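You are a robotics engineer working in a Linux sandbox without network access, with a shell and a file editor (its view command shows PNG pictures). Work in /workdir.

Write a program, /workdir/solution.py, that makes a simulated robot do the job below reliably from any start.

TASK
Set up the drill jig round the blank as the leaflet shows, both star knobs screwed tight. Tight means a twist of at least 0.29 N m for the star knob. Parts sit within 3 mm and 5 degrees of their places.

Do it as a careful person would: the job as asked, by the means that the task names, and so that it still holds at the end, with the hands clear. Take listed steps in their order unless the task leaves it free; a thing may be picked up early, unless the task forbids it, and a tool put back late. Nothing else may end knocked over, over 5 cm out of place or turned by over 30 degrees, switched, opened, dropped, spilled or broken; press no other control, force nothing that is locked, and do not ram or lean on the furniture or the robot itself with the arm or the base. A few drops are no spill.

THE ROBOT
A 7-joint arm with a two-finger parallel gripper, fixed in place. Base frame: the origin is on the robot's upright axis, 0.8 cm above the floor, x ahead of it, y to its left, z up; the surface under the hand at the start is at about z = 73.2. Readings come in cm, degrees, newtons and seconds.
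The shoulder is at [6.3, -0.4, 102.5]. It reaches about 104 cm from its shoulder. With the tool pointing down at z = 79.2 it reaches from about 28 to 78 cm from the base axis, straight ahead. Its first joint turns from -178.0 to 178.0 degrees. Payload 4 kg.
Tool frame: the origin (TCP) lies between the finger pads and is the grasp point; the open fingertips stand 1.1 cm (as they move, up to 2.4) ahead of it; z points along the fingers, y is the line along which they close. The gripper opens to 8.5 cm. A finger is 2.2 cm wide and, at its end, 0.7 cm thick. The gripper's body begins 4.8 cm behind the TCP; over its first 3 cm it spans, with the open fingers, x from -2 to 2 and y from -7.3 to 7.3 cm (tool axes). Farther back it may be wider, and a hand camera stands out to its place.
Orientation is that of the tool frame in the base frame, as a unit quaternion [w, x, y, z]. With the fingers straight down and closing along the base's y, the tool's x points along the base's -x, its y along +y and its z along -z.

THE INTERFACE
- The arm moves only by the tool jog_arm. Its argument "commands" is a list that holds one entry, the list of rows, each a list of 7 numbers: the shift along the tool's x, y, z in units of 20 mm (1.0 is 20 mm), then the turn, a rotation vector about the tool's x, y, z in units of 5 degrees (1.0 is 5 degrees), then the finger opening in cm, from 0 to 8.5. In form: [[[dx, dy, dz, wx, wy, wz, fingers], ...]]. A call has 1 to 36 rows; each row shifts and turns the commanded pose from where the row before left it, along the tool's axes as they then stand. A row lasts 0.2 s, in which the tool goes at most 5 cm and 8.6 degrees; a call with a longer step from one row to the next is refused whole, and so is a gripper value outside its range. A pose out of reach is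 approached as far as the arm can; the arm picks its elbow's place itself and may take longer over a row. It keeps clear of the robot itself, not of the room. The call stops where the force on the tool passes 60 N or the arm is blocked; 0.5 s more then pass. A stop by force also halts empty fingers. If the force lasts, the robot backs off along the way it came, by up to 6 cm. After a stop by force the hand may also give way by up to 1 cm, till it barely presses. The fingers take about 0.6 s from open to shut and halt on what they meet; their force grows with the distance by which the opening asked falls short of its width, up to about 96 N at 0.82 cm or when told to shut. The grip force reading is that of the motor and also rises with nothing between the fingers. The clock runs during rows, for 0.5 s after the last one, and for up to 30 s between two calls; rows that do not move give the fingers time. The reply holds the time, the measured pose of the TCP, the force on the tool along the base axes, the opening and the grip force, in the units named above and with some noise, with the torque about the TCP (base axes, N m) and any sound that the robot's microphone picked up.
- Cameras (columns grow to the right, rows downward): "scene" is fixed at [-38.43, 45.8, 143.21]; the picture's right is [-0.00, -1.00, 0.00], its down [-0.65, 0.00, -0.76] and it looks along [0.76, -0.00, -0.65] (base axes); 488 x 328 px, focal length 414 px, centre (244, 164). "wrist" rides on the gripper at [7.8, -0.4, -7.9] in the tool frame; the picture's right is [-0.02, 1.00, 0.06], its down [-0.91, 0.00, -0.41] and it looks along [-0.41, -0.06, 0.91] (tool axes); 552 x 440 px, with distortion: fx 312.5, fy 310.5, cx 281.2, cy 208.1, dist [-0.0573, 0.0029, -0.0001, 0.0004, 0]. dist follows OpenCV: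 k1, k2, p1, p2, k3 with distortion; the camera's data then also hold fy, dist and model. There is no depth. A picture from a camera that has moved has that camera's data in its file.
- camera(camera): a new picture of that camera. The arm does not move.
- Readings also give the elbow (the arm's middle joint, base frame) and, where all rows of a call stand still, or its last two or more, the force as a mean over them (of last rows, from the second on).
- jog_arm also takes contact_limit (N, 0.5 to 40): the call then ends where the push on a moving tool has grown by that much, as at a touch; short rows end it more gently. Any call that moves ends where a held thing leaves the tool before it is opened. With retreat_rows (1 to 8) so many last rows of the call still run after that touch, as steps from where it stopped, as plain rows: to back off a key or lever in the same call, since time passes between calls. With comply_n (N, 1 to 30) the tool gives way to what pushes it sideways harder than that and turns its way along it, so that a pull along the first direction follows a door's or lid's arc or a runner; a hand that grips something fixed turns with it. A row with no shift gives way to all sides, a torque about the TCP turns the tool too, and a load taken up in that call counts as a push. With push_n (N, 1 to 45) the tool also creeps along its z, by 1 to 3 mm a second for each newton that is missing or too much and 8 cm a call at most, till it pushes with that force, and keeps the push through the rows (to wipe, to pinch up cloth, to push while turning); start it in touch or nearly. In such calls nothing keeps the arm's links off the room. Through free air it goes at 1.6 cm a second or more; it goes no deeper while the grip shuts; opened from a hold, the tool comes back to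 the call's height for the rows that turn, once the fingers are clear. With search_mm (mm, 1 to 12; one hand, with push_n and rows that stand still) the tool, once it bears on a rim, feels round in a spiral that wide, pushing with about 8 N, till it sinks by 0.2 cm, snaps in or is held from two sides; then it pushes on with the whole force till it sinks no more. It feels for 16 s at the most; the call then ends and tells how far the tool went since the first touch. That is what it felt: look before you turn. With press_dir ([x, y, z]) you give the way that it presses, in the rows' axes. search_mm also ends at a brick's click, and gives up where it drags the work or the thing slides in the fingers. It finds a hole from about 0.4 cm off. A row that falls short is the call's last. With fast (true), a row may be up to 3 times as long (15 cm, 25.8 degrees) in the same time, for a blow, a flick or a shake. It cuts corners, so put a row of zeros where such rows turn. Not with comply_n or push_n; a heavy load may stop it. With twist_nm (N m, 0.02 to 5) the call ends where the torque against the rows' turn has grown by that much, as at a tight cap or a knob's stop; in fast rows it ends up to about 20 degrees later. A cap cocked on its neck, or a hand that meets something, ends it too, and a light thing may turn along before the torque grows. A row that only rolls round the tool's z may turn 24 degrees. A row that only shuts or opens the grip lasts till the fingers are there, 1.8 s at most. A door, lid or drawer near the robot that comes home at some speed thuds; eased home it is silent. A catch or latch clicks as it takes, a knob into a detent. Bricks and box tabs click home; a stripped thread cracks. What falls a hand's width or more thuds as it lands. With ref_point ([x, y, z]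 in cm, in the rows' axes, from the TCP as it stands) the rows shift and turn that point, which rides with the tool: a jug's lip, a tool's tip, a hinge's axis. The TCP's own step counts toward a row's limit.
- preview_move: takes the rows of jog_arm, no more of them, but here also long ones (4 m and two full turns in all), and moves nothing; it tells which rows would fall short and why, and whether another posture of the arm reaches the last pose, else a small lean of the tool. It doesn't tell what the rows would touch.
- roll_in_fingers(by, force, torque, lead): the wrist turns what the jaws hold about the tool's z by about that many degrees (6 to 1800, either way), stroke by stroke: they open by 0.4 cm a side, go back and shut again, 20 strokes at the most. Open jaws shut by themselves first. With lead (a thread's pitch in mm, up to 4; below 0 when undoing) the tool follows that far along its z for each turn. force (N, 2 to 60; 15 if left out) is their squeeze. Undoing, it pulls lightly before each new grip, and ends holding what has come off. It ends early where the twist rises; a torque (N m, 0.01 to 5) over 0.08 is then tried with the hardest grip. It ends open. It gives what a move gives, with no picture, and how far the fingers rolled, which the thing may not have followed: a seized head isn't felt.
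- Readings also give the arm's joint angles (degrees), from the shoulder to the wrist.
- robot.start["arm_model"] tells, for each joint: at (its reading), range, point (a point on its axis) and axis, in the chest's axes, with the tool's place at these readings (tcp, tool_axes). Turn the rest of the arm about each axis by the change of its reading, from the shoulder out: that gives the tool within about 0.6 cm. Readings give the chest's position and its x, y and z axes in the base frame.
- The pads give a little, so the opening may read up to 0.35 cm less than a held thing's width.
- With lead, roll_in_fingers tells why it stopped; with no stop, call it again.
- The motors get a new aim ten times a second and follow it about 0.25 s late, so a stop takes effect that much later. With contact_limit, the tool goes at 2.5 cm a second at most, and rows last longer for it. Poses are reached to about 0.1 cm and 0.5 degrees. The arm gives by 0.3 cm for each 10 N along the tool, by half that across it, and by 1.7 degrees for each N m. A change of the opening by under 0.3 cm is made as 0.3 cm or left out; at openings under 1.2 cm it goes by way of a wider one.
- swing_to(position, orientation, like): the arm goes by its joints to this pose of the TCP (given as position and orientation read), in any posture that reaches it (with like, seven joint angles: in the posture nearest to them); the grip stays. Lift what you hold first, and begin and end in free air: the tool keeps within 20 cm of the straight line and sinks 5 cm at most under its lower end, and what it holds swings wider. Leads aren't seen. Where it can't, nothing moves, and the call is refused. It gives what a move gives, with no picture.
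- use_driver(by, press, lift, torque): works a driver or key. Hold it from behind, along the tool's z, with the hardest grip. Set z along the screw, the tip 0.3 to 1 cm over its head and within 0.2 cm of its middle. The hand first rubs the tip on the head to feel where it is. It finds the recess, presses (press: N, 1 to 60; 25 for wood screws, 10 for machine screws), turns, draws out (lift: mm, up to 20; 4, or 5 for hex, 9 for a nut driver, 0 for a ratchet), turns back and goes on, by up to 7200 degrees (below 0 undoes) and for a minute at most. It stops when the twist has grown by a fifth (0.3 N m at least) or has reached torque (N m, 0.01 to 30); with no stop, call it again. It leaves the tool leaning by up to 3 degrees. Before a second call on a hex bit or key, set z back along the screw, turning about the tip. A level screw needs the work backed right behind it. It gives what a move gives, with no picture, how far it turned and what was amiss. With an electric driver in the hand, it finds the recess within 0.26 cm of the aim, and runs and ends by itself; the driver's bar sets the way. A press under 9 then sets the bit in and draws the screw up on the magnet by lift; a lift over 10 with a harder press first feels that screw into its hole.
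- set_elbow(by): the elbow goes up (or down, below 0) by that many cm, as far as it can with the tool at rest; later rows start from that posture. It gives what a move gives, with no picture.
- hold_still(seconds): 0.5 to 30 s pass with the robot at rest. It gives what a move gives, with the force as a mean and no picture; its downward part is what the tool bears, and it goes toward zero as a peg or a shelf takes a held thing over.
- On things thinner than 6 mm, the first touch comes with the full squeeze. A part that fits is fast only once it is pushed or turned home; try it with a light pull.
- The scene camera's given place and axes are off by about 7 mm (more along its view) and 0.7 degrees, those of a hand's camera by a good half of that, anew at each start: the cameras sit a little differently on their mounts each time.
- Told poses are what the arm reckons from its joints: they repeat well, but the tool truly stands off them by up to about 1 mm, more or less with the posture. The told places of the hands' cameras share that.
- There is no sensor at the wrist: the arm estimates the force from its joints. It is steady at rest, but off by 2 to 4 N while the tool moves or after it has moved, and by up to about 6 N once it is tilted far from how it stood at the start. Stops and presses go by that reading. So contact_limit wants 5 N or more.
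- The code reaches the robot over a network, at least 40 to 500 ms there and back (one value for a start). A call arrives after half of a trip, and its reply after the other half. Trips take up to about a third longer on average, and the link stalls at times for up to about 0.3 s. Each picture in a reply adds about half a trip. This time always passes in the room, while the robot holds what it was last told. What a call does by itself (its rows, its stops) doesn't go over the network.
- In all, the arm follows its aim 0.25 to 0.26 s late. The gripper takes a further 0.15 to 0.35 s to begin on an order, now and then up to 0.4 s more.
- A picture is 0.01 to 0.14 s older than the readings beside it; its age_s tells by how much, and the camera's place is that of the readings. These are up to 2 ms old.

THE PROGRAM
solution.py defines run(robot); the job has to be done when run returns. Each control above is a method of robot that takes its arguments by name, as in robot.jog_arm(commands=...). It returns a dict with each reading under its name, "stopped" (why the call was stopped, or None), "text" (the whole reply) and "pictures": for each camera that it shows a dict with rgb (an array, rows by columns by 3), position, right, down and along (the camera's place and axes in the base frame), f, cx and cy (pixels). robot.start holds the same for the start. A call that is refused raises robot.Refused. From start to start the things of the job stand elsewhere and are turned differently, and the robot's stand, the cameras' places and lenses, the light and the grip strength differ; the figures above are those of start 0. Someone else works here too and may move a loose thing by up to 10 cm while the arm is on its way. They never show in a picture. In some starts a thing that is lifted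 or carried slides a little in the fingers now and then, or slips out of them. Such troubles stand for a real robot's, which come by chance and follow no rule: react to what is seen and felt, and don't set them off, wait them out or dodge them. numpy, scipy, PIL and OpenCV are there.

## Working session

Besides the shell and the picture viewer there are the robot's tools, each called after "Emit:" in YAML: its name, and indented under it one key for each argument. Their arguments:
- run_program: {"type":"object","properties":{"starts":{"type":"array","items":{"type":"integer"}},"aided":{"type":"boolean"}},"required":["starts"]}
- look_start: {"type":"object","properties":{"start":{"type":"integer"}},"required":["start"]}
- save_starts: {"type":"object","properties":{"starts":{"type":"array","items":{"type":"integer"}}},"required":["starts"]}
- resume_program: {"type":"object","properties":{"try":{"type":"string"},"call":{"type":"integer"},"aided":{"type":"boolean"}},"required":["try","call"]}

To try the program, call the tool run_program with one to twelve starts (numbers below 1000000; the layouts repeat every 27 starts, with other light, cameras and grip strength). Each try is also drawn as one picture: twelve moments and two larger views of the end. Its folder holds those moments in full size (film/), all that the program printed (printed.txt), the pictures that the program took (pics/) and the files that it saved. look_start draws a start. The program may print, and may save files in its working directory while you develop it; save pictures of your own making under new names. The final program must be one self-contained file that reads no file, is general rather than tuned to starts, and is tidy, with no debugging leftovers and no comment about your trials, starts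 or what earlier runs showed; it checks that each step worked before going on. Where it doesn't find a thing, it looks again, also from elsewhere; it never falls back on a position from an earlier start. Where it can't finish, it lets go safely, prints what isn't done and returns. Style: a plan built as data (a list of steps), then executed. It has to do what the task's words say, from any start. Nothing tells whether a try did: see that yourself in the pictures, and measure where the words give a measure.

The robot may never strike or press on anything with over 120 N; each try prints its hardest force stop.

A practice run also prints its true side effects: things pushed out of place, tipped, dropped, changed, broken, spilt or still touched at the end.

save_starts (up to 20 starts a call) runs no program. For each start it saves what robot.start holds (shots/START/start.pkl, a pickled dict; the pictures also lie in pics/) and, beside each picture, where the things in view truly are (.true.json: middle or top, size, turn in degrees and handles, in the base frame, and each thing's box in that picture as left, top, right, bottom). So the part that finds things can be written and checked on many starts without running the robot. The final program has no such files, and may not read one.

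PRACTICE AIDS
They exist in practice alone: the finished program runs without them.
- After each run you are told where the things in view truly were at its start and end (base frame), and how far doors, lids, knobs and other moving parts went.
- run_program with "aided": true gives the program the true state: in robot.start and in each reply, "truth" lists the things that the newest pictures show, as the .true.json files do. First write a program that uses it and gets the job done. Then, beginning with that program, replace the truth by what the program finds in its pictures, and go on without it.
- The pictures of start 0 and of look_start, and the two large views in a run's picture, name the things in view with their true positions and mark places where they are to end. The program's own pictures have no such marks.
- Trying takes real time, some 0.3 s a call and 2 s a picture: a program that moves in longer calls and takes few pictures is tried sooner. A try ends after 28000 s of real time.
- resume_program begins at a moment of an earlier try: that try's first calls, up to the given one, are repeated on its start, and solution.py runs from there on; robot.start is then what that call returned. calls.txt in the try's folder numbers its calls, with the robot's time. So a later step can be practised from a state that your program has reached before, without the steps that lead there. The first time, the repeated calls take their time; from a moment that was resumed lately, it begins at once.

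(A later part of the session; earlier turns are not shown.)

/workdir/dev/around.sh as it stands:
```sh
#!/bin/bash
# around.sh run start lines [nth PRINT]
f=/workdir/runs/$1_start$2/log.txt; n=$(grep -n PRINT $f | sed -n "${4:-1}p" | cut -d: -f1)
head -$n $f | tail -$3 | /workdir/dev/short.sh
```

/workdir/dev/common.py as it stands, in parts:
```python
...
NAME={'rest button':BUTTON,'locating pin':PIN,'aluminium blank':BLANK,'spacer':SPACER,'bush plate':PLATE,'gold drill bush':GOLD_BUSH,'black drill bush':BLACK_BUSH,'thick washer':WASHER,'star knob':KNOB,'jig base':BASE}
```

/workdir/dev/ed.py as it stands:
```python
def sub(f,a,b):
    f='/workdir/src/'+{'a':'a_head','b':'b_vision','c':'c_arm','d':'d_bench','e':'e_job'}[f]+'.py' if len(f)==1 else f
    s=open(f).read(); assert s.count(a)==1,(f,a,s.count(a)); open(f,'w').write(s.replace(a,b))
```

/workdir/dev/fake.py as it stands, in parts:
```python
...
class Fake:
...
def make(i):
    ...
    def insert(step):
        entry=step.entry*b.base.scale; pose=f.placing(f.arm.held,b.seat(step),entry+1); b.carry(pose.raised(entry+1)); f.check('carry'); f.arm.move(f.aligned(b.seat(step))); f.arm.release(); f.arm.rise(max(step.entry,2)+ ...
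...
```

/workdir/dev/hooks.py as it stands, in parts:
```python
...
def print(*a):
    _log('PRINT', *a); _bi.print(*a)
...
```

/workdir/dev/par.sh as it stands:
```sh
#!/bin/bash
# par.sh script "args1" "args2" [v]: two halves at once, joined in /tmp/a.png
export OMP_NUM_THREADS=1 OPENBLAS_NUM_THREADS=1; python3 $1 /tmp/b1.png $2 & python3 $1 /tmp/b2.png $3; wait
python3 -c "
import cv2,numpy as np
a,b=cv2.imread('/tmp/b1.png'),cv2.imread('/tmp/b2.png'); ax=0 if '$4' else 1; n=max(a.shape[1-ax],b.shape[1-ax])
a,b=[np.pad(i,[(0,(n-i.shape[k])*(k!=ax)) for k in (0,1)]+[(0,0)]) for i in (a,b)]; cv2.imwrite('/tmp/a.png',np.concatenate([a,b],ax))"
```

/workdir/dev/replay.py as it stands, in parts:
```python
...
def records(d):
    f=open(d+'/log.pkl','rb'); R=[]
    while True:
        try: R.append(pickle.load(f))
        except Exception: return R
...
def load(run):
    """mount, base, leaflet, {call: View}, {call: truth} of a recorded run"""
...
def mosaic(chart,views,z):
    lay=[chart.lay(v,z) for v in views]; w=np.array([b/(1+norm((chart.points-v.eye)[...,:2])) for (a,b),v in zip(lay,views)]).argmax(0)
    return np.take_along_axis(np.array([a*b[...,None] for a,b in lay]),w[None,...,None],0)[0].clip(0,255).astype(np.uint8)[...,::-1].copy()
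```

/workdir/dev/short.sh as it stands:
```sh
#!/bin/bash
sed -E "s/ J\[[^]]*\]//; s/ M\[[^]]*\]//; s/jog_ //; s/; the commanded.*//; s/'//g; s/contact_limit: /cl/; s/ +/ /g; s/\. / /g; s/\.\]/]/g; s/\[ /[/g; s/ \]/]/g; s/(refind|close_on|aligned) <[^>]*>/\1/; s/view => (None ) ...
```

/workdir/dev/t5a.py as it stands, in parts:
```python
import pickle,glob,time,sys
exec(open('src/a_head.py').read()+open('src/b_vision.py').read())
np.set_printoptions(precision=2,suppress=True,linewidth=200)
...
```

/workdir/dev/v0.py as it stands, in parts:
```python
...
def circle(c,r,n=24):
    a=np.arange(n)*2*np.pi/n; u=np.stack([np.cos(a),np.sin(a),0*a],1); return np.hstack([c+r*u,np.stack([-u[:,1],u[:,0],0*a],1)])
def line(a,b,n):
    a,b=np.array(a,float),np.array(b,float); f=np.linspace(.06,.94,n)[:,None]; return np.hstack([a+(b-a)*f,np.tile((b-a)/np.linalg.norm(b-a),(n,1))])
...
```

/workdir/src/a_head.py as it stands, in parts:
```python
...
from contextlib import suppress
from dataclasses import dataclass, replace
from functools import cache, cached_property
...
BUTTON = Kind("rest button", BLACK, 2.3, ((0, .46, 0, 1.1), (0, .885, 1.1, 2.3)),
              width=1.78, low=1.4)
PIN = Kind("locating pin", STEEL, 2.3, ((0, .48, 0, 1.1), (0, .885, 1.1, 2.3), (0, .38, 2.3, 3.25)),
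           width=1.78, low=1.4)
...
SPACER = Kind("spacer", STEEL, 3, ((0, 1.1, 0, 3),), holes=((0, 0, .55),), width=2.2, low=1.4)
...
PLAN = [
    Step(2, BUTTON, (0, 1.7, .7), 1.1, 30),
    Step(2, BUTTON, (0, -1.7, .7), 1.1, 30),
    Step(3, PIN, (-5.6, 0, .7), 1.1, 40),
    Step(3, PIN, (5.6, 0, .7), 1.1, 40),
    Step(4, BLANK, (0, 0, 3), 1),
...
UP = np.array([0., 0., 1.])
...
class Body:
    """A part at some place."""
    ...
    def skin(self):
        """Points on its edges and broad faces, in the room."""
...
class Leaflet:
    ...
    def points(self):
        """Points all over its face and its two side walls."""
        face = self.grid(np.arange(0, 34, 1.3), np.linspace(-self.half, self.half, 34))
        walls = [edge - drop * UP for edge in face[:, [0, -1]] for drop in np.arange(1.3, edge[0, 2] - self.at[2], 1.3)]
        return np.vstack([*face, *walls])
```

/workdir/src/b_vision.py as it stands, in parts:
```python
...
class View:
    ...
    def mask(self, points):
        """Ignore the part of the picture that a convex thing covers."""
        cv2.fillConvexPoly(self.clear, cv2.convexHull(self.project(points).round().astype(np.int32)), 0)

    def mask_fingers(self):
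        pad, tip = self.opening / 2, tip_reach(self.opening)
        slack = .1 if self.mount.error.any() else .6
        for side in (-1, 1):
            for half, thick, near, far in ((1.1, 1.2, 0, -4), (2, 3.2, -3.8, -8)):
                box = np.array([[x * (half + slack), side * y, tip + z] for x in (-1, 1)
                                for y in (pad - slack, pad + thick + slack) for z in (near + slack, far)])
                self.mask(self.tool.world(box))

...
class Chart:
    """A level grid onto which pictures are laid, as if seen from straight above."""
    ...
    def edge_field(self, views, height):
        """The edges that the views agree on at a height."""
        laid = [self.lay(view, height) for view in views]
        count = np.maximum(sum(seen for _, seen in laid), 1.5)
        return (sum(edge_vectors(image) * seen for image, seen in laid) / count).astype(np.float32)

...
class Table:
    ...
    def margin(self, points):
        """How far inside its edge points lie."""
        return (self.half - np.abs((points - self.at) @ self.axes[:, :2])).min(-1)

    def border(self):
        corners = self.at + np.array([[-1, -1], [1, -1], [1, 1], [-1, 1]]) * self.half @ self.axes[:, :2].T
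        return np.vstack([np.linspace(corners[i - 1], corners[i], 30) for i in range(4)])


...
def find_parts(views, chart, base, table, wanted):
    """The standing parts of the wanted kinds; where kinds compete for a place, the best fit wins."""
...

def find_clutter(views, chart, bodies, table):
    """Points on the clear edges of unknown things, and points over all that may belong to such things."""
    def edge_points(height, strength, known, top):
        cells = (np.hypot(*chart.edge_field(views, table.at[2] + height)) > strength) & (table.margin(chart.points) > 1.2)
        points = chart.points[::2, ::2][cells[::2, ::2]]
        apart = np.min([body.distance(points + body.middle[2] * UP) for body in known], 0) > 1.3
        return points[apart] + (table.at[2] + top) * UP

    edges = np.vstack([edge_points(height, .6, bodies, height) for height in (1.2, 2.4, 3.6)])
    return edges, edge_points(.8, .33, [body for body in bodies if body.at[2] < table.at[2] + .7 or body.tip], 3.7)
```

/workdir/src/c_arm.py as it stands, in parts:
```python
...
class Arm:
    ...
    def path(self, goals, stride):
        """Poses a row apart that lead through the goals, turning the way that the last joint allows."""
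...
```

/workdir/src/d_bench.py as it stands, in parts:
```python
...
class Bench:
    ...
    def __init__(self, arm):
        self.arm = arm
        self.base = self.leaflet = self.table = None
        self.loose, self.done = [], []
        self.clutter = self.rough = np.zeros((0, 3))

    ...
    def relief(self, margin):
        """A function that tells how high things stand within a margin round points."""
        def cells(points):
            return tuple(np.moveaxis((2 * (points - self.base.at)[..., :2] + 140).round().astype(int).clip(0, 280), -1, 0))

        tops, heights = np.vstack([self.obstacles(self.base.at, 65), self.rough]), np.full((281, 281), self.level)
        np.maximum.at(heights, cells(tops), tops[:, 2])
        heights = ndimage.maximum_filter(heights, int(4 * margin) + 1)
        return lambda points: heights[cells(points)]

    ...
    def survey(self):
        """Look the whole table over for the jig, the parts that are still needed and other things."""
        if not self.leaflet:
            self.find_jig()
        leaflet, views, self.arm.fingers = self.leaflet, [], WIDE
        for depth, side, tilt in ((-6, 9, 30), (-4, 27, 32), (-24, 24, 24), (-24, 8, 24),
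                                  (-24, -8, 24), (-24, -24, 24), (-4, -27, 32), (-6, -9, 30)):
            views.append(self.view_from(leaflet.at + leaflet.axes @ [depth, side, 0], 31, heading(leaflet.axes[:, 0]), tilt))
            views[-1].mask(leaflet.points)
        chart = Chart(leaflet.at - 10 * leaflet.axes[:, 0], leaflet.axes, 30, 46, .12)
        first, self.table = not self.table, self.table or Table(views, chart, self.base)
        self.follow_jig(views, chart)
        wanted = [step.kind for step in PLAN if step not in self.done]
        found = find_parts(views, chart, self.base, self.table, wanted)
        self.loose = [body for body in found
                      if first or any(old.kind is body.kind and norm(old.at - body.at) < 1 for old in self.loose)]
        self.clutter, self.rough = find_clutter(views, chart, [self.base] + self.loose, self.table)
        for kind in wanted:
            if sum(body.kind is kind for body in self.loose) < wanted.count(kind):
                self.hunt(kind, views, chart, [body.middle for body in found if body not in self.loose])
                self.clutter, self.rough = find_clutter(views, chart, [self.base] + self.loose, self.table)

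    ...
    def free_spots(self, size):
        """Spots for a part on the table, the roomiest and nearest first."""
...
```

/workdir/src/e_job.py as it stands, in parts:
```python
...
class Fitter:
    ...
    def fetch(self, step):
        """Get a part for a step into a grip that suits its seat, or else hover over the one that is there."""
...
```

```bash
cd /workdir && echo == 4; dev/around.sh 012 4 12 3; echo == 23;  dev/around.sh 012 23 12 3; echo == 14; dev/around.sh 012 14 16 3;  dev/around.sh 012 14 60 4 | grep -vE "^ <|pic|g8.5"
```

```text
== 4
attempt #2:pin
pick <pin [39.08 28.75 74.71] y13.9 t0.0 m0.76> #2:pin
 116 t270 n10 g4.2 -> <[39.11 28.86 83.07] [37.92 -0.29 -0.14]> F[2 -0 1] op4.20/0 
 117 pic 44
 refind <pin [39.09 28.73 74.71] y0.0 t0.0 m0.75> ERR [0.09 0.03 0.01] tilt 0 yaw 47.0
 118 t272 n2 g3.2 -> <[39.08 28.63 81.03] [37.81 0.22 -0.07]> F[3 -2 1] op3.19/0 
 119 t274 n7 g3.2 {cl12} -> <[39.12 28.78 78.7] [37.81 0.22 -0.07]> F[0 1 1] op3.19/0 
 120 t275 n1 g0.0 -> <[39.12 28.77 78.69] [37.81 0.22 -0.07]> F[0 1 1] op1.88/33 
 close_on => None <pin [-0.07 -0 3.98] y37.8 t179.8 m0.75>
insert #2:pin
 121 t277 n20 g0.0 -> <[43.42 26.55 83.42] [47.03 0.09 0.21]> F[2 1 1] op0.00/25 stopped in row 6: the held thing left the tool
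PRINT Picture 3 of the leaflet: the pin left the fingers.
== 23
attempt #2:pin
pick <pin [36.07 42.46 74.51] y38.4 t0.0 m0.80> #2:pin
 109 t261 n8 g4.1 -> <[36.03 42.49 82.93] [56.46 0.09 -0.31]> F[-1 -0 0] op4.14/0 
 110 pic 44
 refind <pin [36.1 42.5 74.51] y38.4 t0.0 m0.67> ERR [0 -0 0.01] tilt 0 yaw 168.0
 111 t263 n2 g3.1 -> <[36.1 42.46 80.7] [56.46 -0.2 0.11]> F[-1 -0 -0] op3.15/0 
 112 t265 n6 g3.1 {cl12} -> <[36.2 42.59 78.37] [56.46 -0.2 0.11]> F[-1 -0 0] op3.15/0 
 113 t266 n1 g0.0 -> <[36.21 42.55 78.35] [56.46 -0.2 0.11]> F[-1 -1 -0] op1.82/66 
 close_on => None <pin [-0.09 0 3.84] y18.0 t179.8 m0.67>
insert #2:pin
 114 t268 n11 g0.0 -> <[41.67 44.34 81.23] [88.22 -0.08 0.08]> F[-2 1 -1] op0.00/52 stopped in row 7: the held thing left the tool
PRINT Picture 3 of the leaflet: the pin left the fingers.
== 14
 112 t250 n2 g3.0 -> <[21.8 64.49 80.2] [77.66 -0.02 0.16]> F[0 2 -3] op3.00/0 
 113 t252 n7 g3.0 {cl12} -> <[21.9 64.52 77.78] [78.23 -0.02 0.16]> F[1 2 -2] op3.00/0 
 114 t254 n1 g0.0 -> <[21.9 64.52 77.8] [78.23 -0.02 0.16]> F[1 2 -2] op1.67/98 
 close_on => None <pin [0.03 0 3.79] y78.2 t180.0 m0.74>
insert #2:pin
 115 t258 n19 g0.0 -> <[40.26 59.47 80.65] [124.46 -0.2 -0.36]> F[-1 0 -2] op1.67/98 
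 116 pic 45
 see_held <pin [-0.03 -0 3.79] y78.2 t180.0 m0.65><pin [40.3 59.44 76.86] y46.2 t0.4 m0.65>ERR [-0 -0.06 -0.04] tilt 0 yaw 55.0
 track_<base [36.38 63.24 74.03] y136.3 t0.0 m0.95> ERR [-0.02 -0.06 0.03] tilt 0 yaw -44.0
 117 t259 n1 g0.0 -> <[40.22 59.58 80.3] [124.46 -0.15 -0.21]> F[-1 1 -2] op1.67/97 
 118 t262 n14 g0.0 {cl8} -> <[40.24 59.57 79.33] [124.46 -0.2 -0.36]> F[0 2 -1] op1.67/98 as was asked
 119 t270 n4 g0.0 {push_n: 10, search_mm: 3} -> <[39.96 59.27 79.13] [123.9 0.15 -2]> F[0 1 -2] op1.67/98 ank and bears again, or is held from two sides
 120 t274 n17 g0.0 {cl40} -> <[40 59.32 78.89] [123.8 0.05 -2.05]> F[-7 -10 24] op1.67/98 
 121 t276 n1 g2.8 -> <[40 59.31 78.87] [123.9 -0 -1.95]> F[-1 1 -3] op2.73/0 
 122 t277 n3 g2.8 -> <[40.03 59.33 80.93] [123.9 0.15 -2]> F[0 0 -4] op2.73/0 
PRINT Picture 3 of the leaflet: the arm fell short of its goal.
 see_held <pin [-0.03 -0 3.79] y78.2 t180.0 m0.65><pin [40.3 59.44 76.86] y46.2 t0.4 m0.65>ERR [-0 -0.06 -0.04] tilt 0 yaw 55.0
 track_<base [36.38 63.24 74.03] y136.3 t0.0 m0.95> ERR [-0.02 -0.06 0.03] tilt 0 yaw -44.0
 117 t259 n1 g0.0 -> <[40.22 59.58 80.3] [124.46 -0.15 -0.21]> F[-1 1 -2] op1.67/97 
 118 t262 n14 g0.0 {cl8} -> <[40.24 59.57 79.33] [124.46 -0.2 -0.36]> F[0 2 -1] op1.67/98 as was asked
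 119 t270 n4 g0.0 {push_n: 10, search_mm: 3} -> <[39.96 59.27 79.13] [123.9 0.15 -2]> F[0 1 -2] op1.67/98 ank and bears again, or is held from two sides
 120 t274 n17 g0.0 {cl40} -> <[40 59.32 78.89] [123.8 0.05 -2.05]> F[-7 -10 24] op1.67/98 
 121 t276 n1 g2.8 -> <[40 59.31 78.87] [123.9 -0 -1.95]> F[-1 1 -3] op2.73/0 
 122 t277 n3 g2.8 -> <[40.03 59.33 80.93] [123.9 0.15 -2]> F[0 0 -4] op2.73/0 
PRINT Picture 3 of the leaflet: the arm fell short of its goal.
let_go
 123 t279 n6 g2.8 -> <[40.01 59.36 91.87] [123.9 0.15 -2]> F[-0 0 -2] op2.73/0 
 inspect <pin [40.01 59.31 78.38] y179.9 t176.5 m0.88> => <pin [40.02 59.37 78.33] y-180.0 t178.7 m0.80> ERR [-0.06 -0.03 3.23] tilt 2 yaw 54.0
 survey => None 
attempt #2:pin
 146 t359 n25 g4.0 -> <[39.22 58.79 83.34] [31.51 49.32 -1.09]> F[-2 -1 0] op3.97/0 
 refind <pin [40.02 59.37 78.33] y-180.0 t178.7 m0.80> ERR [-0.06 -0.03 3.23] tilt 2 yaw 54.0
 148 t360 n2 g3.0 -> <[38.99 58.87 81.1] [32.07 49.07 -1.79]> F[-2 0 1] op3.00/0 
 149 t362 n6 g3.0 {cl12} -> <[39.12 58.81 78.77] [31.53 49.09 -1.15]> F[-1 1 -0] op2.97/0 
 150 t364 n1 g0.0 -> <[39.12 58.82 78.78] [31.51 49.14 -1.18]> F[-1 1 -0] op1.67/97 
 close_on => None <pin [0.35 -0 1.09] y-138.4 t48.1 m0.80>
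set_down
PRINT Picture 3 of the leaflet: there is no free spot for the pin.
```

```bash
cd /workdir && cat >> dev/replay.py <<'EOF'
def bench_of(run):
    """a Fitter on a kinematic stand-in with the bench as the run's first survey saw it (cached)"""
    import hashlib; m,base,lf,table,ks,Z,T,R=load(run); V=[Z[k] for k in ks[6:14]]; chart=Chart(lf.at-10*lf.axes[:,0],lf.axes,30,46,.12)
    fn='/tmp/parts_%s.pkl'%run.replace('/','_'); K={k.name:k for k in NAME.values()}
    if not os.path.exists(fn): pickle.dump([(b.kind.name,b.at,b.axes,b.scale,b.match) for b in find_parts(V,chart,base,table,[s.kind for s in PLAN])],open(fn,'wb'))
    r,f=make(int(run.split('/')[1])%27); b=f.bench; b.base,b.leaflet,b.table=base,lf,table; b.loose=[Body(K[n],*a) for n,*a in pickle.load(open(fn,'rb'))]
    b.clutter,b.rough=find_clutter(V,chart,[base]+b.loose,table); return r,f,V,chart
EOF
cat > dev/t30.py <<'EOF'
# relief, free spots and carry routes drawn on the survey mosaic
exec(open('/workdir/dev/replay.py').read()); exec(open('/workdir/dev/fake.py').read().split('\n',2)[2])
cv2.setNumThreads(1); ims=[]
for run in sys.argv[2:]:
    r,f,V,chart=bench_of(run); b=f.bench; lf=b.leaflet
    show=Chart(lf.at-12*lf.axes[:,0],lf.axes,22,42,.12); im=mosaic(show,V,b.level+1); c=lambda p:tuple((((p-show.points[0,0])@show.axes)[:2]/show.cell).round().astype(int).tolist())
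    h=b.relief(.25)(show.points)-b.level; im[(h>3.65)&(h<3.75)]=im[(h>3.65)&(h<3.75)]//2+np.uint8([120,0,120])
    for p in b.table.border(): cv2.circle(im,c(p),2,(255,255,0),-1)
    for p in b.free_spots(2): cv2.circle(im,c(p),2,(0,255,0),-1)
    H=[]
    for step in PLAN:
        f.paths.clear(); f.fetch(step); f.insert(step); b.done.append(step); P=f.paths[-1][1]; z=P[:,2]-f.paths[-2][1][-1,2]; H.append('%s %.1f/%d'%(step.kind.name.split()[-1][:3],z.mean(),len(z)))
        if step.kind in (BUTTON,PIN,SPACER):
            for p,q,zz in zip(P,P[1:],z[1:]): cv2.line(im,c(p),c(q),(255,255,255) if zz<1.6 else (0,255,255) if zz<3.3 else (0,0,255),1)
    print(run,*H,[n for n in f.notes if n[0]!='t']); ims.append(im)
cv2.imwrite(sys.argv[1],np.hstack(ims))
EOF
dev/par.sh dev/t30.py "012/4 012/14" "012/23 012/22"
```

```text
012/23 but 2.1/26 but 2.6/31 pin 2.5/11 pin 3.7/27 bla 6.0/30 spa 3.9/26 spa 4.4/17 pla 5.2/20 bus 4.5/20 bus 3.7/19 bus 4.7/19 bus 4.0/20 was 4.3/15 was 3.3/41 kno 5.0/13 kno 3.7/21 []
012/22 but 1.8/12 but 2.2/19 pin 2.4/28 pin 2.4/28 bla 5.6/33 spa 3.7/23 spa 3.8/24 pla 4.7/23 bus 3.0/25 bus 3.6/21 bus 4.0/25 bus 3.0/27 was 4.2/16 was 2.1/43 kno 3.5/23 kno 3.5/37 []
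012/4 but 2.8/13 but 2.4/32 pin 3.7/22 pin 3.8/22 bla 5.7/27 spa 5.3/16 spa 5.0/26 pla 5.6/19 bus 4.7/27 bus 3.1/29 bus 5.5/13 bus 4.9/27 was 4.0/26 was 5.3/12 kno 3.8/31 kno 5.2/20 []
012/14 but 2.6/19 but 2.7/22 pin 2.7/19 pin 2.8/30 bla 5.1/30 spa 4.2/19 spa 3.1/39 pla 4.8/21 bus 3.5/24 bus 3.1/41 bus 3.5/25 bus 3.4/32 was 2.9/23 was 2.0/37 kno 4.0/22 kno 3.6/22 ['STAGE']
```

View /tmp/a.png

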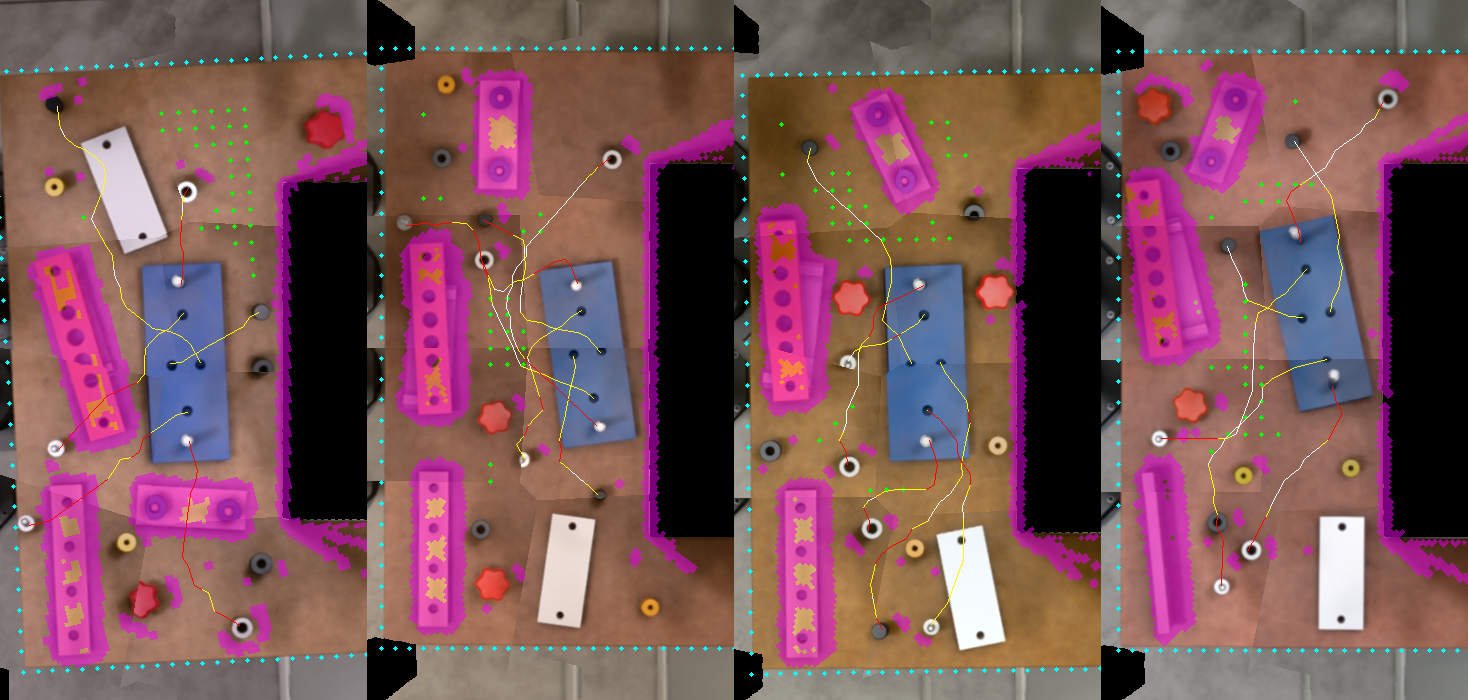

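```bash
cd /workdir && cat dev/tr.py | head -20; for s in 22 18 26; do python3 dev/tr.py 012/$s "jig base" | cut -c1-400; done
```

```text
# tr.py run/start name : the true track of things of a name
exec(open('/workdir/dev/replay.py').read())
R=records('/workdir/runs/%s_start%s'%tuple(sys.argv[1].split('/'))); seen=set()
for i,(n,k,o) in enumerate(R):
    for t in o.get('truth') or []:
        key=(t['name'],tuple(np.round(np.array(t['centre'])*2)),round((t.get('tilt') or 0)/5))
        if sys.argv[2] in t['name'] and key not in seen: seen.add(key); print(i,t['name'],t['centre'],t.get('yaw'),t.get('tilt'),t['foot_top_z'])
0 jig base [47.0, 50.8, 77.4] 121.0 0 [73.8, 81.0]
118 jig base [46.7, 50.9, 77.4] 120.0 0 [73.8, 81.0]
151 jig base [54.2, 42.2, 77.4] 105.0 0 [73.8, 81.0]
201 jig base [54.3, 41.9, 77.4] 105.0 0 [73.8, 81.0]
293 jig base [45.4, 48.1, 77.4] 88.0 0 [73.8, 81.0]
294 jig base [43.3, 50.4, 77.4] 89.0 0 [73.8, 81.0]
297 jig base [42.7, 50.8, 77.4] 88.0 0 [73.8, 81.0]
0 jig base [43.5, 42.3, 78.0] -62.0 0 [74.1, 81.9]
196 jig base [41.8, 41.7, 78.0] -53.0 0 [74.1, 81.9]
0 jig base [57.8, 30.2, 78.6] -37.0 0 [75.0, 82.2]
160 jig base [57.5, 30.0, 78.6] -39.0 0 [75.0, 82.2]
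221 jig base [55.5, 29.3, 78.6] -50.0 0 [75.0, 82.2]
393 jig base [55.4, 29.2, 78.6] -49.0 0 [75.0, 82.2]
```

```bash
cd /workdir && cat > dev/span.sh <<'EOF'
#!/bin/bash
# span.sh run start from to : log lines between two calls, without the survey's
awk -v a=$3 -v b=$4 '/^    [0-9]+ /{n=$1} n>=a&&n<=b' /workdir/runs/$1_start$2/log.txt | /workdir/dev/short.sh | grep -vE "^ <|^ [0-9]+ pic| g8.5 ->" | cut -c1-${5:-140}
EOF
chmod +x dev/span.sh; echo == 22; dev/span.sh 012 22 141 151; dev/span.sh 012 22 286 297;  echo == 18; dev/span.sh 012 18 187 196; echo == 26; dev/span.sh 012 26 212 221
```

```text
== 22
 141 t356 set_ n1 g0.0 {by: 30} -> <[51.54 44.75 89.12] [-53.08 -0.15 0.05]> F[2 -2 -1] op8.52/0 SHORT
 inspect <pin [49.5 46.11 78.34] y-180.0 t177.7 m0.82> => <pin [49.49 46.15 78.29] y180.0 t179.3 m0.65> ERR [-0.02 -0.05 3.29] tilt 1 yaw -6
 survey => None 
attempt #2:pin
pick <pin [49.49 46.15 78.29] y180.0 t179.3 m0.65> #2:pin
 146 t389 n23 g4.0 -> <[48.63 45.54 82.74] [33.41 47.23 0.76]> F[2 -1 3] op4.08/0 
 refind <pin [49.49 46.15 78.29] y180.0 t179.3 m0.65> ERR [-0.02 -0.05 3.29] tilt 1 yaw -60.0
 148 t391 n2 g3.0 -> <[48.57 45.62 80.67] [34.33 47.25 -0.43]> F[2 1 1] op3.08/0 
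 149 t393 n6 g3.0 {cl12} -> <[48.59 45.61 78.28] [33.88 47.01 0.23]> F[2 -1 4] op3.04/0 
 150 t394 n1 g0.0 -> <[48.63 45.57 78.23] [34.16 46.88 0.15]> F[2 -1 2] op1.76/87 
 close_on => None <pin [0.75 0 0.72] y-134.7 t47.5 m0.65>
set_down
 151 t400 n27 g0.0 -> <[59.69 36.7 78.16] [-44.78 -42.49 0.66]> F[-2 -3 12] op1.76/87 
PRINT Picture 3 of the leaflet: the arm fell short of its goal.
let_go
set_down
 inspect <pin [55.94 36.68 78.12] y180.0 t178.6 m0.78> => <pin [55.99 36.76 78.09] y179.8 t174.0 m0.71> ERR [0.12 0.07 3.39] tilt 6 yaw 87.0
 survey => None 
attempt #2:pin
pick <pin [55.99 36.76 78.09] y179.8 t174.0 m0.71> #2:pin
 288 t806 n26 g4.0 -> <[54.85 36.67 82.83] [8.12 47.77 -6.99]> F[2 -1 2] op4.00/0 
 refind <pin [55.99 36.76 78.09] y179.8 t174.0 m0.71> ERR [0.12 0.07 3.39] tilt 6 yaw 87.0
 290 t808 n2 g3.0 -> <[54.83 36.73 80.83] [8.64 47.59 -7.08]> F[3 -0 1] op3.00/0 
 291 t810 n7 g3.0 {cl12} -> <[54.75 36.74 78.35] [8.54 48.27 -6.98]> F[2 -2 2] op3.00/0 
 292 t811 n1 g0.0 -> <[54.74 36.72 78.36] [8.53 48.13 -6.71]> F[1 -2 2] op1.76/86 
 close_on => None <pin [0.63 -0 1.11] y-174.5 t52.2 m0.71>
set_down
 293 t818 n29 g0.0 -> <[42.94 46.54 78.23] [119.53 -37.69 -0.23]> F[1 -2 10] op1.76/87 
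PRINT Picture 3 of the leaflet: the arm fell short of its goal.
let_go
set_down
 294 t820 n6 g0.0 -> <[40.72 48.85 78.22] [118.72 -38.27 -1.42]> F[8 -9 28] op1.76/86 
set_down
 295 t821 n4 g0.0 -> <[40.73 48.87 78.21] [118.83 -38.67 -0.92]> F[14 -14 45] op1.76/87 
 296 t823 n1 g2.9 -> <[40.23 48.63 78.16] [118.33 -38.82 -0.62]> F[6 -18 50] op2.72/4 
 297 t825 n7 g2.9 -> <[39.5 49.06 88.17] [121.41 -37.31 1.46]> F[2 -0 -1] op2.96/0 
PRINT Stopped Not fitted: pin, pin, blank, spacer, spacer, bush plate, gold bush, gold bush, black bush, black bush, washer, washer, knob, k
== 18
 inspect <pin [40.67 47.49 78.51] y180.0 t178.2 m0.83> => <pin [40.66 47.6 78.43] y180.0 t179.1 m0.78> ERR [-0.05 -0.01 3.53] tilt 0 yaw 84.
 survey => None 
attempt #3:pin
pick <pin [40.66 47.6 78.43] y180.0 t179.1 m0.78> #3:pin
 190 t503 set_ n1 g0.0 {by: 30} -> <[38.17 47.77 89.89] [153.87 0.25 -0.06]> F[2 -0 2] op8.47/0 SHORT
 191 t508 n20 g4.2 -> <[40.26 46.64 83.22] [65.46 47.14 0.11]> F[1 -0 3] op4.24/0 
 refind <pin [40.66 47.6 78.43] y180.0 t179.1 m0.78> ERR [-0.05 -0.01 3.53] tilt 0 yaw 84.0
 193 t510 n2 g3.2 -> <[40.2 46.64 81.07] [65.48 47 0.06]> F[1 -2 5] op3.24/0 
 194 t512 n6 g3.2 {cl12} -> <[40.2 46.66 78.71] [65.48 47 0.06]> F[-0 -1 3] op3.24/0 
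 195 t514 n1 g0.0 -> <[40.17 46.66 78.74] [65.6 47.5 -0.05]> F[-0 -0 5] op1.92/47 
 close_on => None <pin [0.49 0 1] y-106.8 t48.4 m0.78>
set_down
 196 t522 n34 g0.0 -> <[43 12.93 77.16] [-74.94 -41.36 -0.14]> F[-0 1 2] op1.96/47 
== 26
 inspect <pin [61.73 26.48 75.89] y-0.0 t1.5 m0.83> => <pin [61.77 26.24 75.83] y102.8 t8.6 m0.73> ERR [0.04 -0.1 0.13] tilt 0 yaw 147.0
 survey => None 
attempt #2:pin
pick <pin [61.77 26.24 75.83] y102.8 t8.6 m0.73> #2:pin
 216 t536 n9 g4.1 -> <[61.65 26.85 84.12] [90.71 -8.53 -1.33]> F[-0 -0 1] op4.08/0 
 refind <pin [61.77 26.24 75.83] y102.8 t8.6 m0.73> ERR [0.04 -0.1 0.13] tilt 0 yaw 147.0
 218 t538 n2 g3.1 -> <[61.57 26.8 81.98] [90.73 -8.52 -1.16]> F[-0 1 1] op3.07/0 
 219 t540 n6 g3.1 {cl12} -> <[61.71 26.83 79.6] [90.68 -8.53 -1.82]> F[-0 -0 0] op3.07/0 
 220 t541 n1 g0.0 -> <[61.7 26.83 79.61] [90.68 -8.53 -1.82]> F[-0 -0 0] op1.76/65 
 close_on => None <pin [-0.03 -0 3.83] y-12.0 t180.0 m0.73>
insert #2:pin
 221 t546 n21 g0.0 -> <[61.76 26.42 81.59] [-36.62 -0.18 0.18]> F[-1 -1 -1] op1.76/65 
```

```bash
cd /workdir && f() { dev/around.sh 012 $1 $2 $3 | grep -vE "^ <|^ [0-9]+ pic| g8.5 ->" | cut -c1-150; }; echo == 24; f 24 26 6; f 24 56 7 | head -24; echo == 8; f 8 120 6 | head -32
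```

```text
== 24
 inspect <spacer [50.2 40.48 75.1] y17.9 t86.9 m0.42> => <spacer [50.66 41.9 75.26] y-74.1 t87.8 m0.54> ERR [-4.57 2.72 0.36] tilt 0 yaw 48.0
 survey => None 
attempt #5:spacer
pick <spacer [50.66 41.9 75.26] y-74.1 t87.8 m0.54> #5:spacer
 261 t766 n11 g4.4 -> <[50.71 39.24 81.94] [108.29 -3.62 -20.22]> F[0 1 2] op4.44/0 
 refind <spacer [50.66 41.9 75.26] y-74.1 t87.8 m0.54> ERR [-4.57 2.72 0.36] tilt 0 yaw 48.0
 263 t768 n2 g3.4 -> <[50.85 39.07 79.76] [108.27 -4.27 -20.13]> F[0 -0 3] op3.44/0 
 264 t770 n6 g3.4 {cl12} -> <[50.79 39.23 77.5] [108.27 -4.27 -20.13]> F[-1 -1 2] op3.44/0 
 265 t772 n1 g0.0 -> <[50.96 39.22 77.71] [108.08 -3.92 -20.77]> F[2 0 4] op2.44/33 
PRINT Picture 5 of the leaflet: the fingers missed the spacer.
attempt #5:spacer
pick <spacer [47.1 50.9 74.19] y15.4 t0.0 m0.89> #5:spacer
 324 t959 n16 g4.4 -> <[47.1 50.79 82.32] [39.26 -0.18 0.18]> F[-1 1 2] op4.40/0 
 refind <spacer [47.14 50.86 74.19] y15.4 t0.0 m0.85> ERR [0.04 0.06 0.09] tilt 0 yaw 30.0
 326 t962 n2 g3.4 -> <[47.07 50.86 80.36] [39.15 -0.01 -0.36]> F[-0 1 3] op3.40/0 
 327 t964 n6 g3.4 {cl12} -> <[47.24 50.93 77.96] [39.73 -0.07 0.15]> F[-0 1 2] op3.40/0 
 328 t965 n1 g0.0 -> <[47.23 50.94 78.01] [39.73 -0.07 0.15]> F[-0 1 3] op2.12/32 
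 close_on => None <spacer [-0.11 0 3.82] y24.3 t179.9 m0.85>
insert #5:spacer
 329 t973 n35 g0.0 -> <[60.54 24.54 86.09] [103.65 0.14 -0.18]> F[-0 0 1] op2.12/33 
 see_held <spacer [-0.13 0.01 3.82] y24.3 t179.9 m0.80><spacer [60.59 24.43 82.27] y79.3 t0.3 m0.80>ERR [0.09 0.02 0.07] tilt 0 yaw 94.0
 track_<base [57.62 32.77 74.17] y109.6 t0.0 m0.98> ERR [0.12 0.07 0.07] tilt 0 yaw -70.0
 331 t975 n1 g0.0 -> <[60.41 24.64 85.91] [104.22 0.07 -0.09]> F[0 0 1] op2.12/32 
 332 t979 n15 g0.0 {cl8} -> <[60.47 24.63 83.88] [104.22 0.07 -0.09]> F[-1 -0 2] op2.12/33 
 333 t984 n36 g0.0 {cl18} -> <[60.5 24.64 82.7] [104.22 0.07 -0.09]> F[-2 -1 3] op2.12/32 as was asked
 334 t986 n6 g0.0 -> <[60.43 24.68 86.09] [104.22 0.14 -0.18]> F[-1 0 0] op2.12/33 
 see_held <spacer [-0.13 0.01 3.82] y24.3 t179.9 m0.82><spacer [60.48 24.57 82.27] y79.9 t0.3 m0.82>ERR [0.08 0.06 0.07] tilt 0 yaw 94.0
 track_<base [57.63 32.74 74.18] y109.6 t0.0 m1.00> ERR [0.13 0.04 0.08] tilt 0 yaw -70.0
 336 t988 n1 g0.0 -> <[60.57 24.61 85.93] [104.22 0.14 -0.18]> F[-1 1 0] op2.12/33 
 337 t992 n15 g0.0 {cl8} -> <[60.53 24.61 83.89] [104.22 0.07 -0.09]> F[1 0 3] op2.12/32 
 338 t997 n36 g0.0 {cl18} -> <[60.56 24.63 82.71] [104.22 0.07 -0.09]> F[0 -0 1] op2.12/33 as was asked
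 339 t999 n6 g0.0 -> <[60.54 24.64 86.07] [104.22 0.14 -0.18]> F[-0 0 2] op2.12/33 
 see_held <spacer [-0.13 0.01 3.82] y24.3 t179.9 m0.83><spacer [60.6 24.53 82.25] y79.9 t0.3 m0.83>ERR [0.09 0.12 0.05] tilt 0 yaw 94.0
 track_<base [57.61 32.74 74.17] y109.6 t0.0 m0.98> ERR [0.11 0.04 0.07] tilt 0 yaw -70.0
== 8
 279 t727 set_ n1 g0.0 {by: 30} -> <[57.32 9.15 87.88] [-86.19 0.31 -0.33]> F[1 0 -1] op8.48/0 SHORT
 inspect <gold bush [59.28 13.38 76.6] y29.8 t137.6 m0.41> => <gold bush [59.36 13.2 77.13] y60.0 t145.2 m0.24> ERR [-0.32 -0.49 1.13] tilt 0 yaw 142.
 inspect <gold bush [31.62 40.14 82.77] y-53.8 t109.6 m0.37> => <gold bush [31 39.07 80.67] y-53.9 t110.2 m0.38> ERR [1.48 -7.11 6.17] tilt 0 yaw -132
 290 t754 set_ n1 g0.0 {by: 30} -> <[28 43.76 94.54] [158.91 0.13 -0.09]> F[0 -1 -1] op8.48/0 SHORT
 293 t767 set_ n1 g0.0 {by: 30} -> <[65.76 36.48 90.11] [-23.17 60.23 -0.3]> F[4 3 1] op8.48/0 SHORT
 296 t774 set_ n1 g0.0 {by: 30} -> <[74.58 32.34 93.44] [51.58 24.16 0.38]> F[1 2 -1] op8.48/0 SHORT
 inspect <gold bush [74.83 33.47 80.45] y107.8 t73.0 m0.33> => <gold bush [71.63 36.28 80.41] y163.7 t103.0 m0.40> ERR [21.99 -3.68 1.01] tilt 0 yaw 1
 299 t802 set_ n1 g0.0 {by: 30} -> <[70.18 26.75 90.08] [51.81 60.01 -0.06]> F[4 2 0] op8.48/0 SHORT
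 302 t810 set_ n1 g0.0 {by: 30} -> <[57.42 9.12 87.84] [-85.87 0.09 0.24]> F[1 1 -2] op8.48/0 SHORT
 inspect <gold bush [59.28 13.38 76.6] y29.8 t137.6 m0.41> => <gold bush [59.47 13.43 77.16] y-128.6 t162.1 m0.23> ERR [0.42 0.61 1.16] tilt 0 yaw 142
 inspect <gold bush [31.62 40.14 82.77] y-53.8 t109.6 m0.37> => <gold bush [31.05 39.29 79.75] y-45.6 t93.7 m0.36> ERR [1.44 -6.89 5.25] tilt 0 yaw -1
 313 t837 set_ n1 g0.0 {by: 30} -> <[27.91 43.77 94.5] [158.8 -0.23 -0.04]> F[-1 1 -1] op8.48/0 SHORT
 316 t850 set_ n1 g0.0 {by: 30} -> <[65.77 36.55 89.98] [-23.17 59.78 0]> F[4 3 0] op8.48/0 SHORT
 319 t857 set_ n1 g0.0 {by: 30} -> <[74.62 32.37 93.47] [52 24.37 -0.33]> F[1 1 -0] op8.48/0 SHORT
 inspect <gold bush [74.83 33.47 80.45] y107.8 t73.0 m0.33> => <gold bush [72.26 35.61 79.26] y107.7 t106.5 m0.36> ERR [22.06 -4.86 -0.14] tilt 0 yaw 
 survey => None 
attempt #8:gold bush
pick <gold bush [28.74 46.95 74.46] y42.6 t0.0 m0.90> #8:gold bush
 322 t868 set_ n1 g0.0 {by: 30} -> <[70.14 26.78 90.12] [51.18 59.78 0.41]> F[4 2 1] op8.48/0 SHORT
 323 t874 n17 g4.5 -> <[28.63 46.85 82.99] [48.93 -0.16 0.2]> F[1 0 -0] op4.60/0 
 refind <gold bush [28.74 47.03 74.46] y42.6 t0.0 m0.72> ERR [-0.06 -0.07 -0.04] tilt 0 yaw -132.0
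 325 t875 n2 g3.5 -> <[28.74 47.03 80.82] [48.41 0.12 -0.3]> F[1 1 -1] op3.48/0 
 326 t877 n6 g3.5 {cl12} -> <[28.73 47.05 78.44] [48.77 -0 0]> F[-0 1 -1] op3.48/0 
 327 t878 n1 g0.0 -> <[28.73 47.05 78.47] [48.77 -0 0]> F[-0 1 -1] op2.24/86 
 close_on => None <gold bush [-0.01 0 4.01] y6.1 t180.0 m0.72>
insert #8:gold bush
 328 t884 n26 g0.0 -> <[50.68 39.15 85.9] [43.18 0.04 0.11]> F[0 -1 3] op2.24/87 
 see_held <gold bush [-0.01 -0.01 4.01] y6.1 t180.0 m0.56><gold bush [50.66 39.16 81.89] y37.0 t0.1 m0.56>ERR [-0.04 -0.04 -0.01] tilt 1 yaw -143.0
 track_<base [47.1 42.05 74.46] y141.9 t0.0 m0.96> ERR [-0 -0.05 -0.04] tilt 0 yaw -38.0
 330 t886 n1 g0.0 -> <[50.78 39.3 85.88] [43.07 0.3 0.13]> F[-0 -1 8] op2.24/87 
 331 t888 n17 g0.0 {cl8} -> <[50.68 39.3 85.88] [43.07 0.62 0]> F[1 1 0] op2.24/87 as was asked
 332 t888 n1 g0.0 -> <[50.63 39.31 85.88] [43.07 0.13 0.32]> F[2 1 2] op2.24/87 
```

```bash
cd /workdir && dev/span.sh 012 8 332 340; grep -E "^    (27[0-9]|28[0-9]|32[0-9]) t" runs/012_start8/log.txt | sed -E 's/ \{.*\} / /; s/F\[.*J\[/J[/' | tr -s ' ' | cut -c1-120 | head -22;  python3 - <<'EOF'
exec(open('/workdir/dev/replay.py').read())
R=records('runs/012_start8'); print(R[279][2]['text'][:420])
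EOF
grep -h -A9 "^insert #[56]" runs/012_start{5,8,16,24}/log.txt | grep "'contact_limit': 18" | dev/short.sh | cut -c1-110 | head -20
```

```text
 332 t888 n1 g0.0 -> <[50.63 39.31 85.88] [43.07 0.13 0.32]> F[2 1 2] op2.24/87 
 see_held <gold bush [0.04 -0 5.19] y6.1 t180.0 m0.47><gold bush [50.65 39.37 80.69] y36.9 t0.3 m0.47>ERR [0.05 -0.03 -1.21] tilt 1 yaw -143
 track_<base [47.08 42.03 74.46] y141.9 t0.0 m0.97> ERR [-0.02 -0.07 -0.04] tilt 0 yaw -38.0
 334 t890 n1 g0.0 -> <[50.53 39.15 86.46] [43.07 -0.13 0.3]> F[0 0 -2] op2.24/86 
 335 t892 n13 g0.0 {cl8} -> <[50.63 39.2 85.88] [43.07 0.23 0.28]> F[1 1 0] op2.24/87 as was asked
 336 t910 n4 g0.0 {push_n: 10, search_mm: 4} -> <[50.74 39.18 85.88] [43.28 0.36 -0.02]> F[0 0 6] op2.24/87 
 337 t911 n2 g0.0 -> <[50.71 39.09 86.3] [43.28 0.36 -0.02]> F[1 0 -2] op2.24/87 
 see_held <gold bush [0.14 -0.01 5.19] y6.1 t180.0 m0.42><gold bush [50.83 39.22 81.12] y37.1 t0.4 m0.42>ERR [0.12 0.11 -1.18] tilt 0 yaw -1
 track_<base [47.09 42.05 74.46] y141.9 t0.0 m0.98> ERR [-0.01 -0.05 -0.04] tilt 0 yaw -38.0
 339 t912 n1 g0.0 -> <[50.49 39.16 86.77] [43.28 0.36 -0.02]> F[1 1 -1] op2.24/87 
 340 t915 n15 g0.0 {cl8} -> <[50.59 39.2 85.9] [43.28 0.36 -0.02]> F[1 1 -1] op2.24/87 as was asked
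 271 t693 jog_ n7 g8.5 -> <[56.12 12.52 95.95] [42.82 24. -0.12]> J[ 18 21 17 104 -32 42 62]
 273 t695 jog_ n7 g8.5 -> <[70.79 22.07 95.76] [42.79 32.09 0.15]> J[ 19 38 14 79 -39 42 57]
 275 t698 jog_ n8 g8.5 -> <[57.64 34.27 95.85] [42.46 30.38 -0.24]> J[ 43 29 19 95 -31 31 36]
 277 t724 jog_ n22 g8.5 -> <[57.31 9.16 87.92] [-86.19 0.15 -0.33]> J[ 42 49 60 86 -43 71 -62]
 279 t727 set_ n1 g0.0 -> <[57.32 9.15 87.88] [-86.19 0.31 -0.33]> J[ 22 38 20 85 -14 59 -85]
 280 t731 jog_ n15 g8.5 -> <[62.54 12.34 87.85] [13.78 0.24 0.09]> J[ 9 45 -5 71 4 64 -1]
 282 t735 jog_ n15 g8.5 -> <[58.47 16.91 87.85] [113.99 0.12 -0.19]> J[ 2 45 -30 78 23 63 80]
 284 t742 jog_ n21 g8.5 -> <[32.71 37.56 94.64] [-41.33 -0.11 -0.04]> J[ 58 26 5 92 -3 62 -93]
 286 t746 jog_ n15 g8.5 -> <[34.07 43.36 94.41] [58.67 -0.26 0.01]> J[ 46 34 -19 80 11 68 -7]
 288 t750 jog_ n15 g8.5 -> <[28.02 43.75 94.53] [159.02 0.11 0.02]> J[ 37 37 -44 85 26 69 74]
 320 t859 jog_ n7 g8.5 -> <[70.08 26.83 90.1 ] [51.18 59.78 0.41]> J[-26 63 -57 99 3 -5 57]
 322 t868 set_ n1 g0.0 -> <[70.14 26.78 90.12] [51.18 59.78 0.41]> J[ 5 46 -2 100 70 -39 -37]
 323 t874 jog_ n17 g4.5 -> <[28.63 46.85 82.99] [48.93 -0.16 0.2 ]> J[ 94 51 54 90 135 -63 -160]
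 325 t875 jog_ n2 g3.5 -> <[28.74 47.03 80.82] [48.41 0.12 -0.3 ]> J[ 94 53 53 90 133 -61 -160]
 326 t877 jog_ n6 g3.5 -> <[28.73 47.05 78.44] [48.77 -0. 0. ]> J[ 93 55 52 91 131 -59 -158]
 327 t878 jog_ n1 g0.0 -> <[28.73 47.05 78.47] [48.77 -0. 0. ]> J[ 93 55 52 91 131 -59 -158]
 328 t884 jog_ n26 g0.0 -> <[50.68 39.15 85.9 ] [43.18 0.04 0.11]> J[ 65 56 54 70 136 -75 -150]
t: 727.2
position: [57.32, 9.15, 87.88]
orientation: [0.004, 0.73, -0.683, 0.0]
wrist_force: [0.7, 0.0, -1.1]
moment: [-0.04, 0.03, -0.1]
opening: 8.48
grasp_force: 0.0
joint angles: [21.7, 38.5, 19.5, 85.2, -13.7, 59.0, -85.2]
elbow: [30.7, 9.2, 135.31]
out of reach, approached as far as the arm can: row 1
chest position: [-0.0, -0.01, 102.48]
chest axes: [[1.0, 0.0, 0.0], [0.0, 1.0, 0.0], [0.0, 0.0, 1.0]]
 211 t572 n36 g0.0 {cl18} -> <[48.38 44.99 79.64] [-31.43 -0.14 0.08]> F[-3 -4 9] op2.20/57 
 212 t575 n8 g0.0 {cl18} -> <[48.37 45 79.63] [-31.43 -0.08 -0.14]> F[-1 -2 1] op2.20/57 as was asked
 225 t609 n36 g0.0 {cl18} -> <[33.33 55.32 79.63] [142.55 0.25 -0.03]> F[-2 -4 10] op2.20/56 
 226 t611 n6 g0.0 {cl18} -> <[33.33 55.32 79.62] [142.55 0.29 -0.14]> F[-3 -10 24] op2.20/56 
 215 t581 n36 g0.0 {cl18} -> <[54.6 36.14 80.39] [-35.17 0.03 -0.11]> F[-1 -0 3] op2.32/87 
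 216 t584 n10 g0.0 {cl18} -> <[54.64 36.14 80.39] [-35.17 0.11 0.03]> F[-0 -0 -1] op2.32/86 as was asked
 230 t618 n36 g0.0 {cl18} -> <[39.54 48 80.31] [132.72 -0.26 0.01]> F[0 0 5] op2.32/87 
 231 t620 n10 g0.0 {cl18} -> <[39.52 48.01 80.31] [132.72 -0.26 0.01]> F[1 1 -1] op2.32/87 as was asked
 242 t639 n36 g0.0 {cl18} -> <[47 51.84 79.35] [-34.19 0.29 -0.15]> F[-1 1 7] op2.24/39 
 243 t642 n8 g0.0 {cl18} -> <[47.02 51.87 79.35] [-34.19 0.32 -0.26]> F[1 0 1] op2.24/39 as was asked
 256 t674 n36 g0.0 {cl18} -> <[32.6 63.17 79.45] [129.7 8.51 -0.06]> F[0 -1 7] op2.24/40 
 257 t676 n7 g0.0 {cl18} -> <[32.6 63.2 79.45] [129.69 8.46 0.05]> F[-2 -6 20] op2.24/40 
 217 t635 n36 g0.0 {cl18} -> <[60.56 24.61 79.66] [110.36 -0.38 -0.26]> F[-2 -1 14] op2.08/33 
 218 t637 n5 g0.0 {cl18} -> <[60.57 24.61 79.66] [110.36 -0.38 -0.26]> F[-8 -3 27] op2.08/32 
 333 t984 n36 g0.0 {cl18} -> <[60.5 24.64 82.7] [104.22 0.07 -0.09]> F[-2 -1 3] op2.12/32 as was asked
 476 t1423 n36 g0.0 {cl18} -> <[60.86 25.48 82.62] [105.21 0.02 0.16]> F[-0 -1 3] op2.12/33 as was asked
 547 t1644 n36 g0.0 {cl18} -> <[60.87 25.35 82.6] [105.69 -0.11 -0.23]> F[0 0 2] op2.12/32 as was asked
```

```bash
cd /workdir && python3 - <<'EOF'
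exec(open('/workdir/dev/replay.py').read())
seen=set()
for s in (8,22,26,23,5):
    for n,k,o in records('runs/012_start%d'%s):
        for t in o.get('truth') or []:
            if t['name'] not in NAME and (s,t['name']) not in seen: seen.add((s,t['name'])); print(s,t['name'],t['size'],t['foot_top_z'])
EOF
python3 - <<'EOF'
exec(open('dev/ed.py').read())
s=open('src/b_vision.py').read(); i=s.index('def find_clutter')
s=s[:i]+'''def find_clutter(views, chart, bodies, table):
    """Points on the edges of unknown things, at every height at which the views agree on them."""
    views, points = [view.without(bodies) for view in views], []
    for height in table.at[2] + np.arange(.4, 3.7, .4):
        cells = (np.hypot(*chart.edge_field(views, height)) > .55) & (table.margin(chart.points) > 1.2)
        labels, _ = ndimage.label(cells, np.ones((3, 3)))
        cells &= np.bincount(labels.ravel())[labels] > 12
        points.append(chart.points[cells][::4] + height * UP)
    return np.vstack(points)


'''
open('src/b_vision.py','w').write(s)
sub('b','''    def mask_fingers(self):''','''    def without(self, bodies):
        view = copy(self)
        view.clear = self.clear.copy()
        for body in bodies:
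            view.mask(body.skin())
        view.clear = cv2.erode(view.clear, np.ones((9, 9)))
        return view

    def mask_fingers(self):''')
sub('a','from dataclasses import','from copy import copy\nfrom dataclasses import')
s=open('src/d_bench.py').read()
s=s.replace("self.clutter = self.rough = np.zeros","self.clutter = np.zeros").replace("self.rough])","self.clutter])").replace("self.clutter, self.rough = find","self.clutter = find")
open('src/d_bench.py','w').write(s)
sub('dev/replay.py',"b.clutter,b.rough=find","b.clutter=find")
sub('dev/t30.py',"h=b.relief(.25)(show.points)-b.level; im[(h>3.65)&(h<3.75)]=im[(h>3.65)&(h<3.75)]//2+np.uint8([120,0,120])","""for p in b.clutter: h=p[2]-b.level; cv2.circle(im,c(p),1,(255,255,255) if h<.9 else (255,255,0) if h<1.7 else (255,0,0) if h<2.5 else (255,0,255),-1)""")
EOF
dev/par.sh dev/t30.py "012/4 012/14" "012/23 012/22"
```

```text
012/23 but 2.0/25 but 2.4/31 pin 2.7/11 pin 3.6/27 bla 5.5/32 spa 3.6/26 spa 3.9/15 pla 5.1/21 bus 4.0/17 bus 3.6/19 bus 4.3/20 bus 3.7/22 was 3.4/17 was 2.7/41 kno 6.0/13 kno 4.0/23 []
012/22 but 1.9/12 but 2.1/24 pin 2.3/28 pin 2.0/29 bla 5.2/35 spa 3.2/20 spa 3.1/22 pla 4.7/23 bus 3.0/26 bus 3.1/19 bus 3.6/24 bus 2.8/27 was 4.1/16 was 2.2/37 kno 2.9/24 kno 3.2/40 []
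012/4 but 2.6/12 but 1.7/34 pin 2.6/23 pin 3.5/23 bla 5.7/26 spa 3.5/24 spa 4.2/22 pla 5.8/18 bus 3.4/26 bus 2.9/30 bus 5.3/12 bus 3.9/27 was 3.2/28 was 5.1/12 kno 4.0/28 kno 4.5/20 []
012/14 but 2.1/18 but 2.0/20 pin 1.8/19 pin 2.0/33 bla 4.7/30 spa 4.1/16 spa 2.9/34 pla 4.6/21 bus 4.6/11 bus 2.5/41 bus 3.2/30 bus 2.8/29 was 2.9/20 was 1.6/40 kno 3.8/22 kno 3.2/22 ['STAGE']
```

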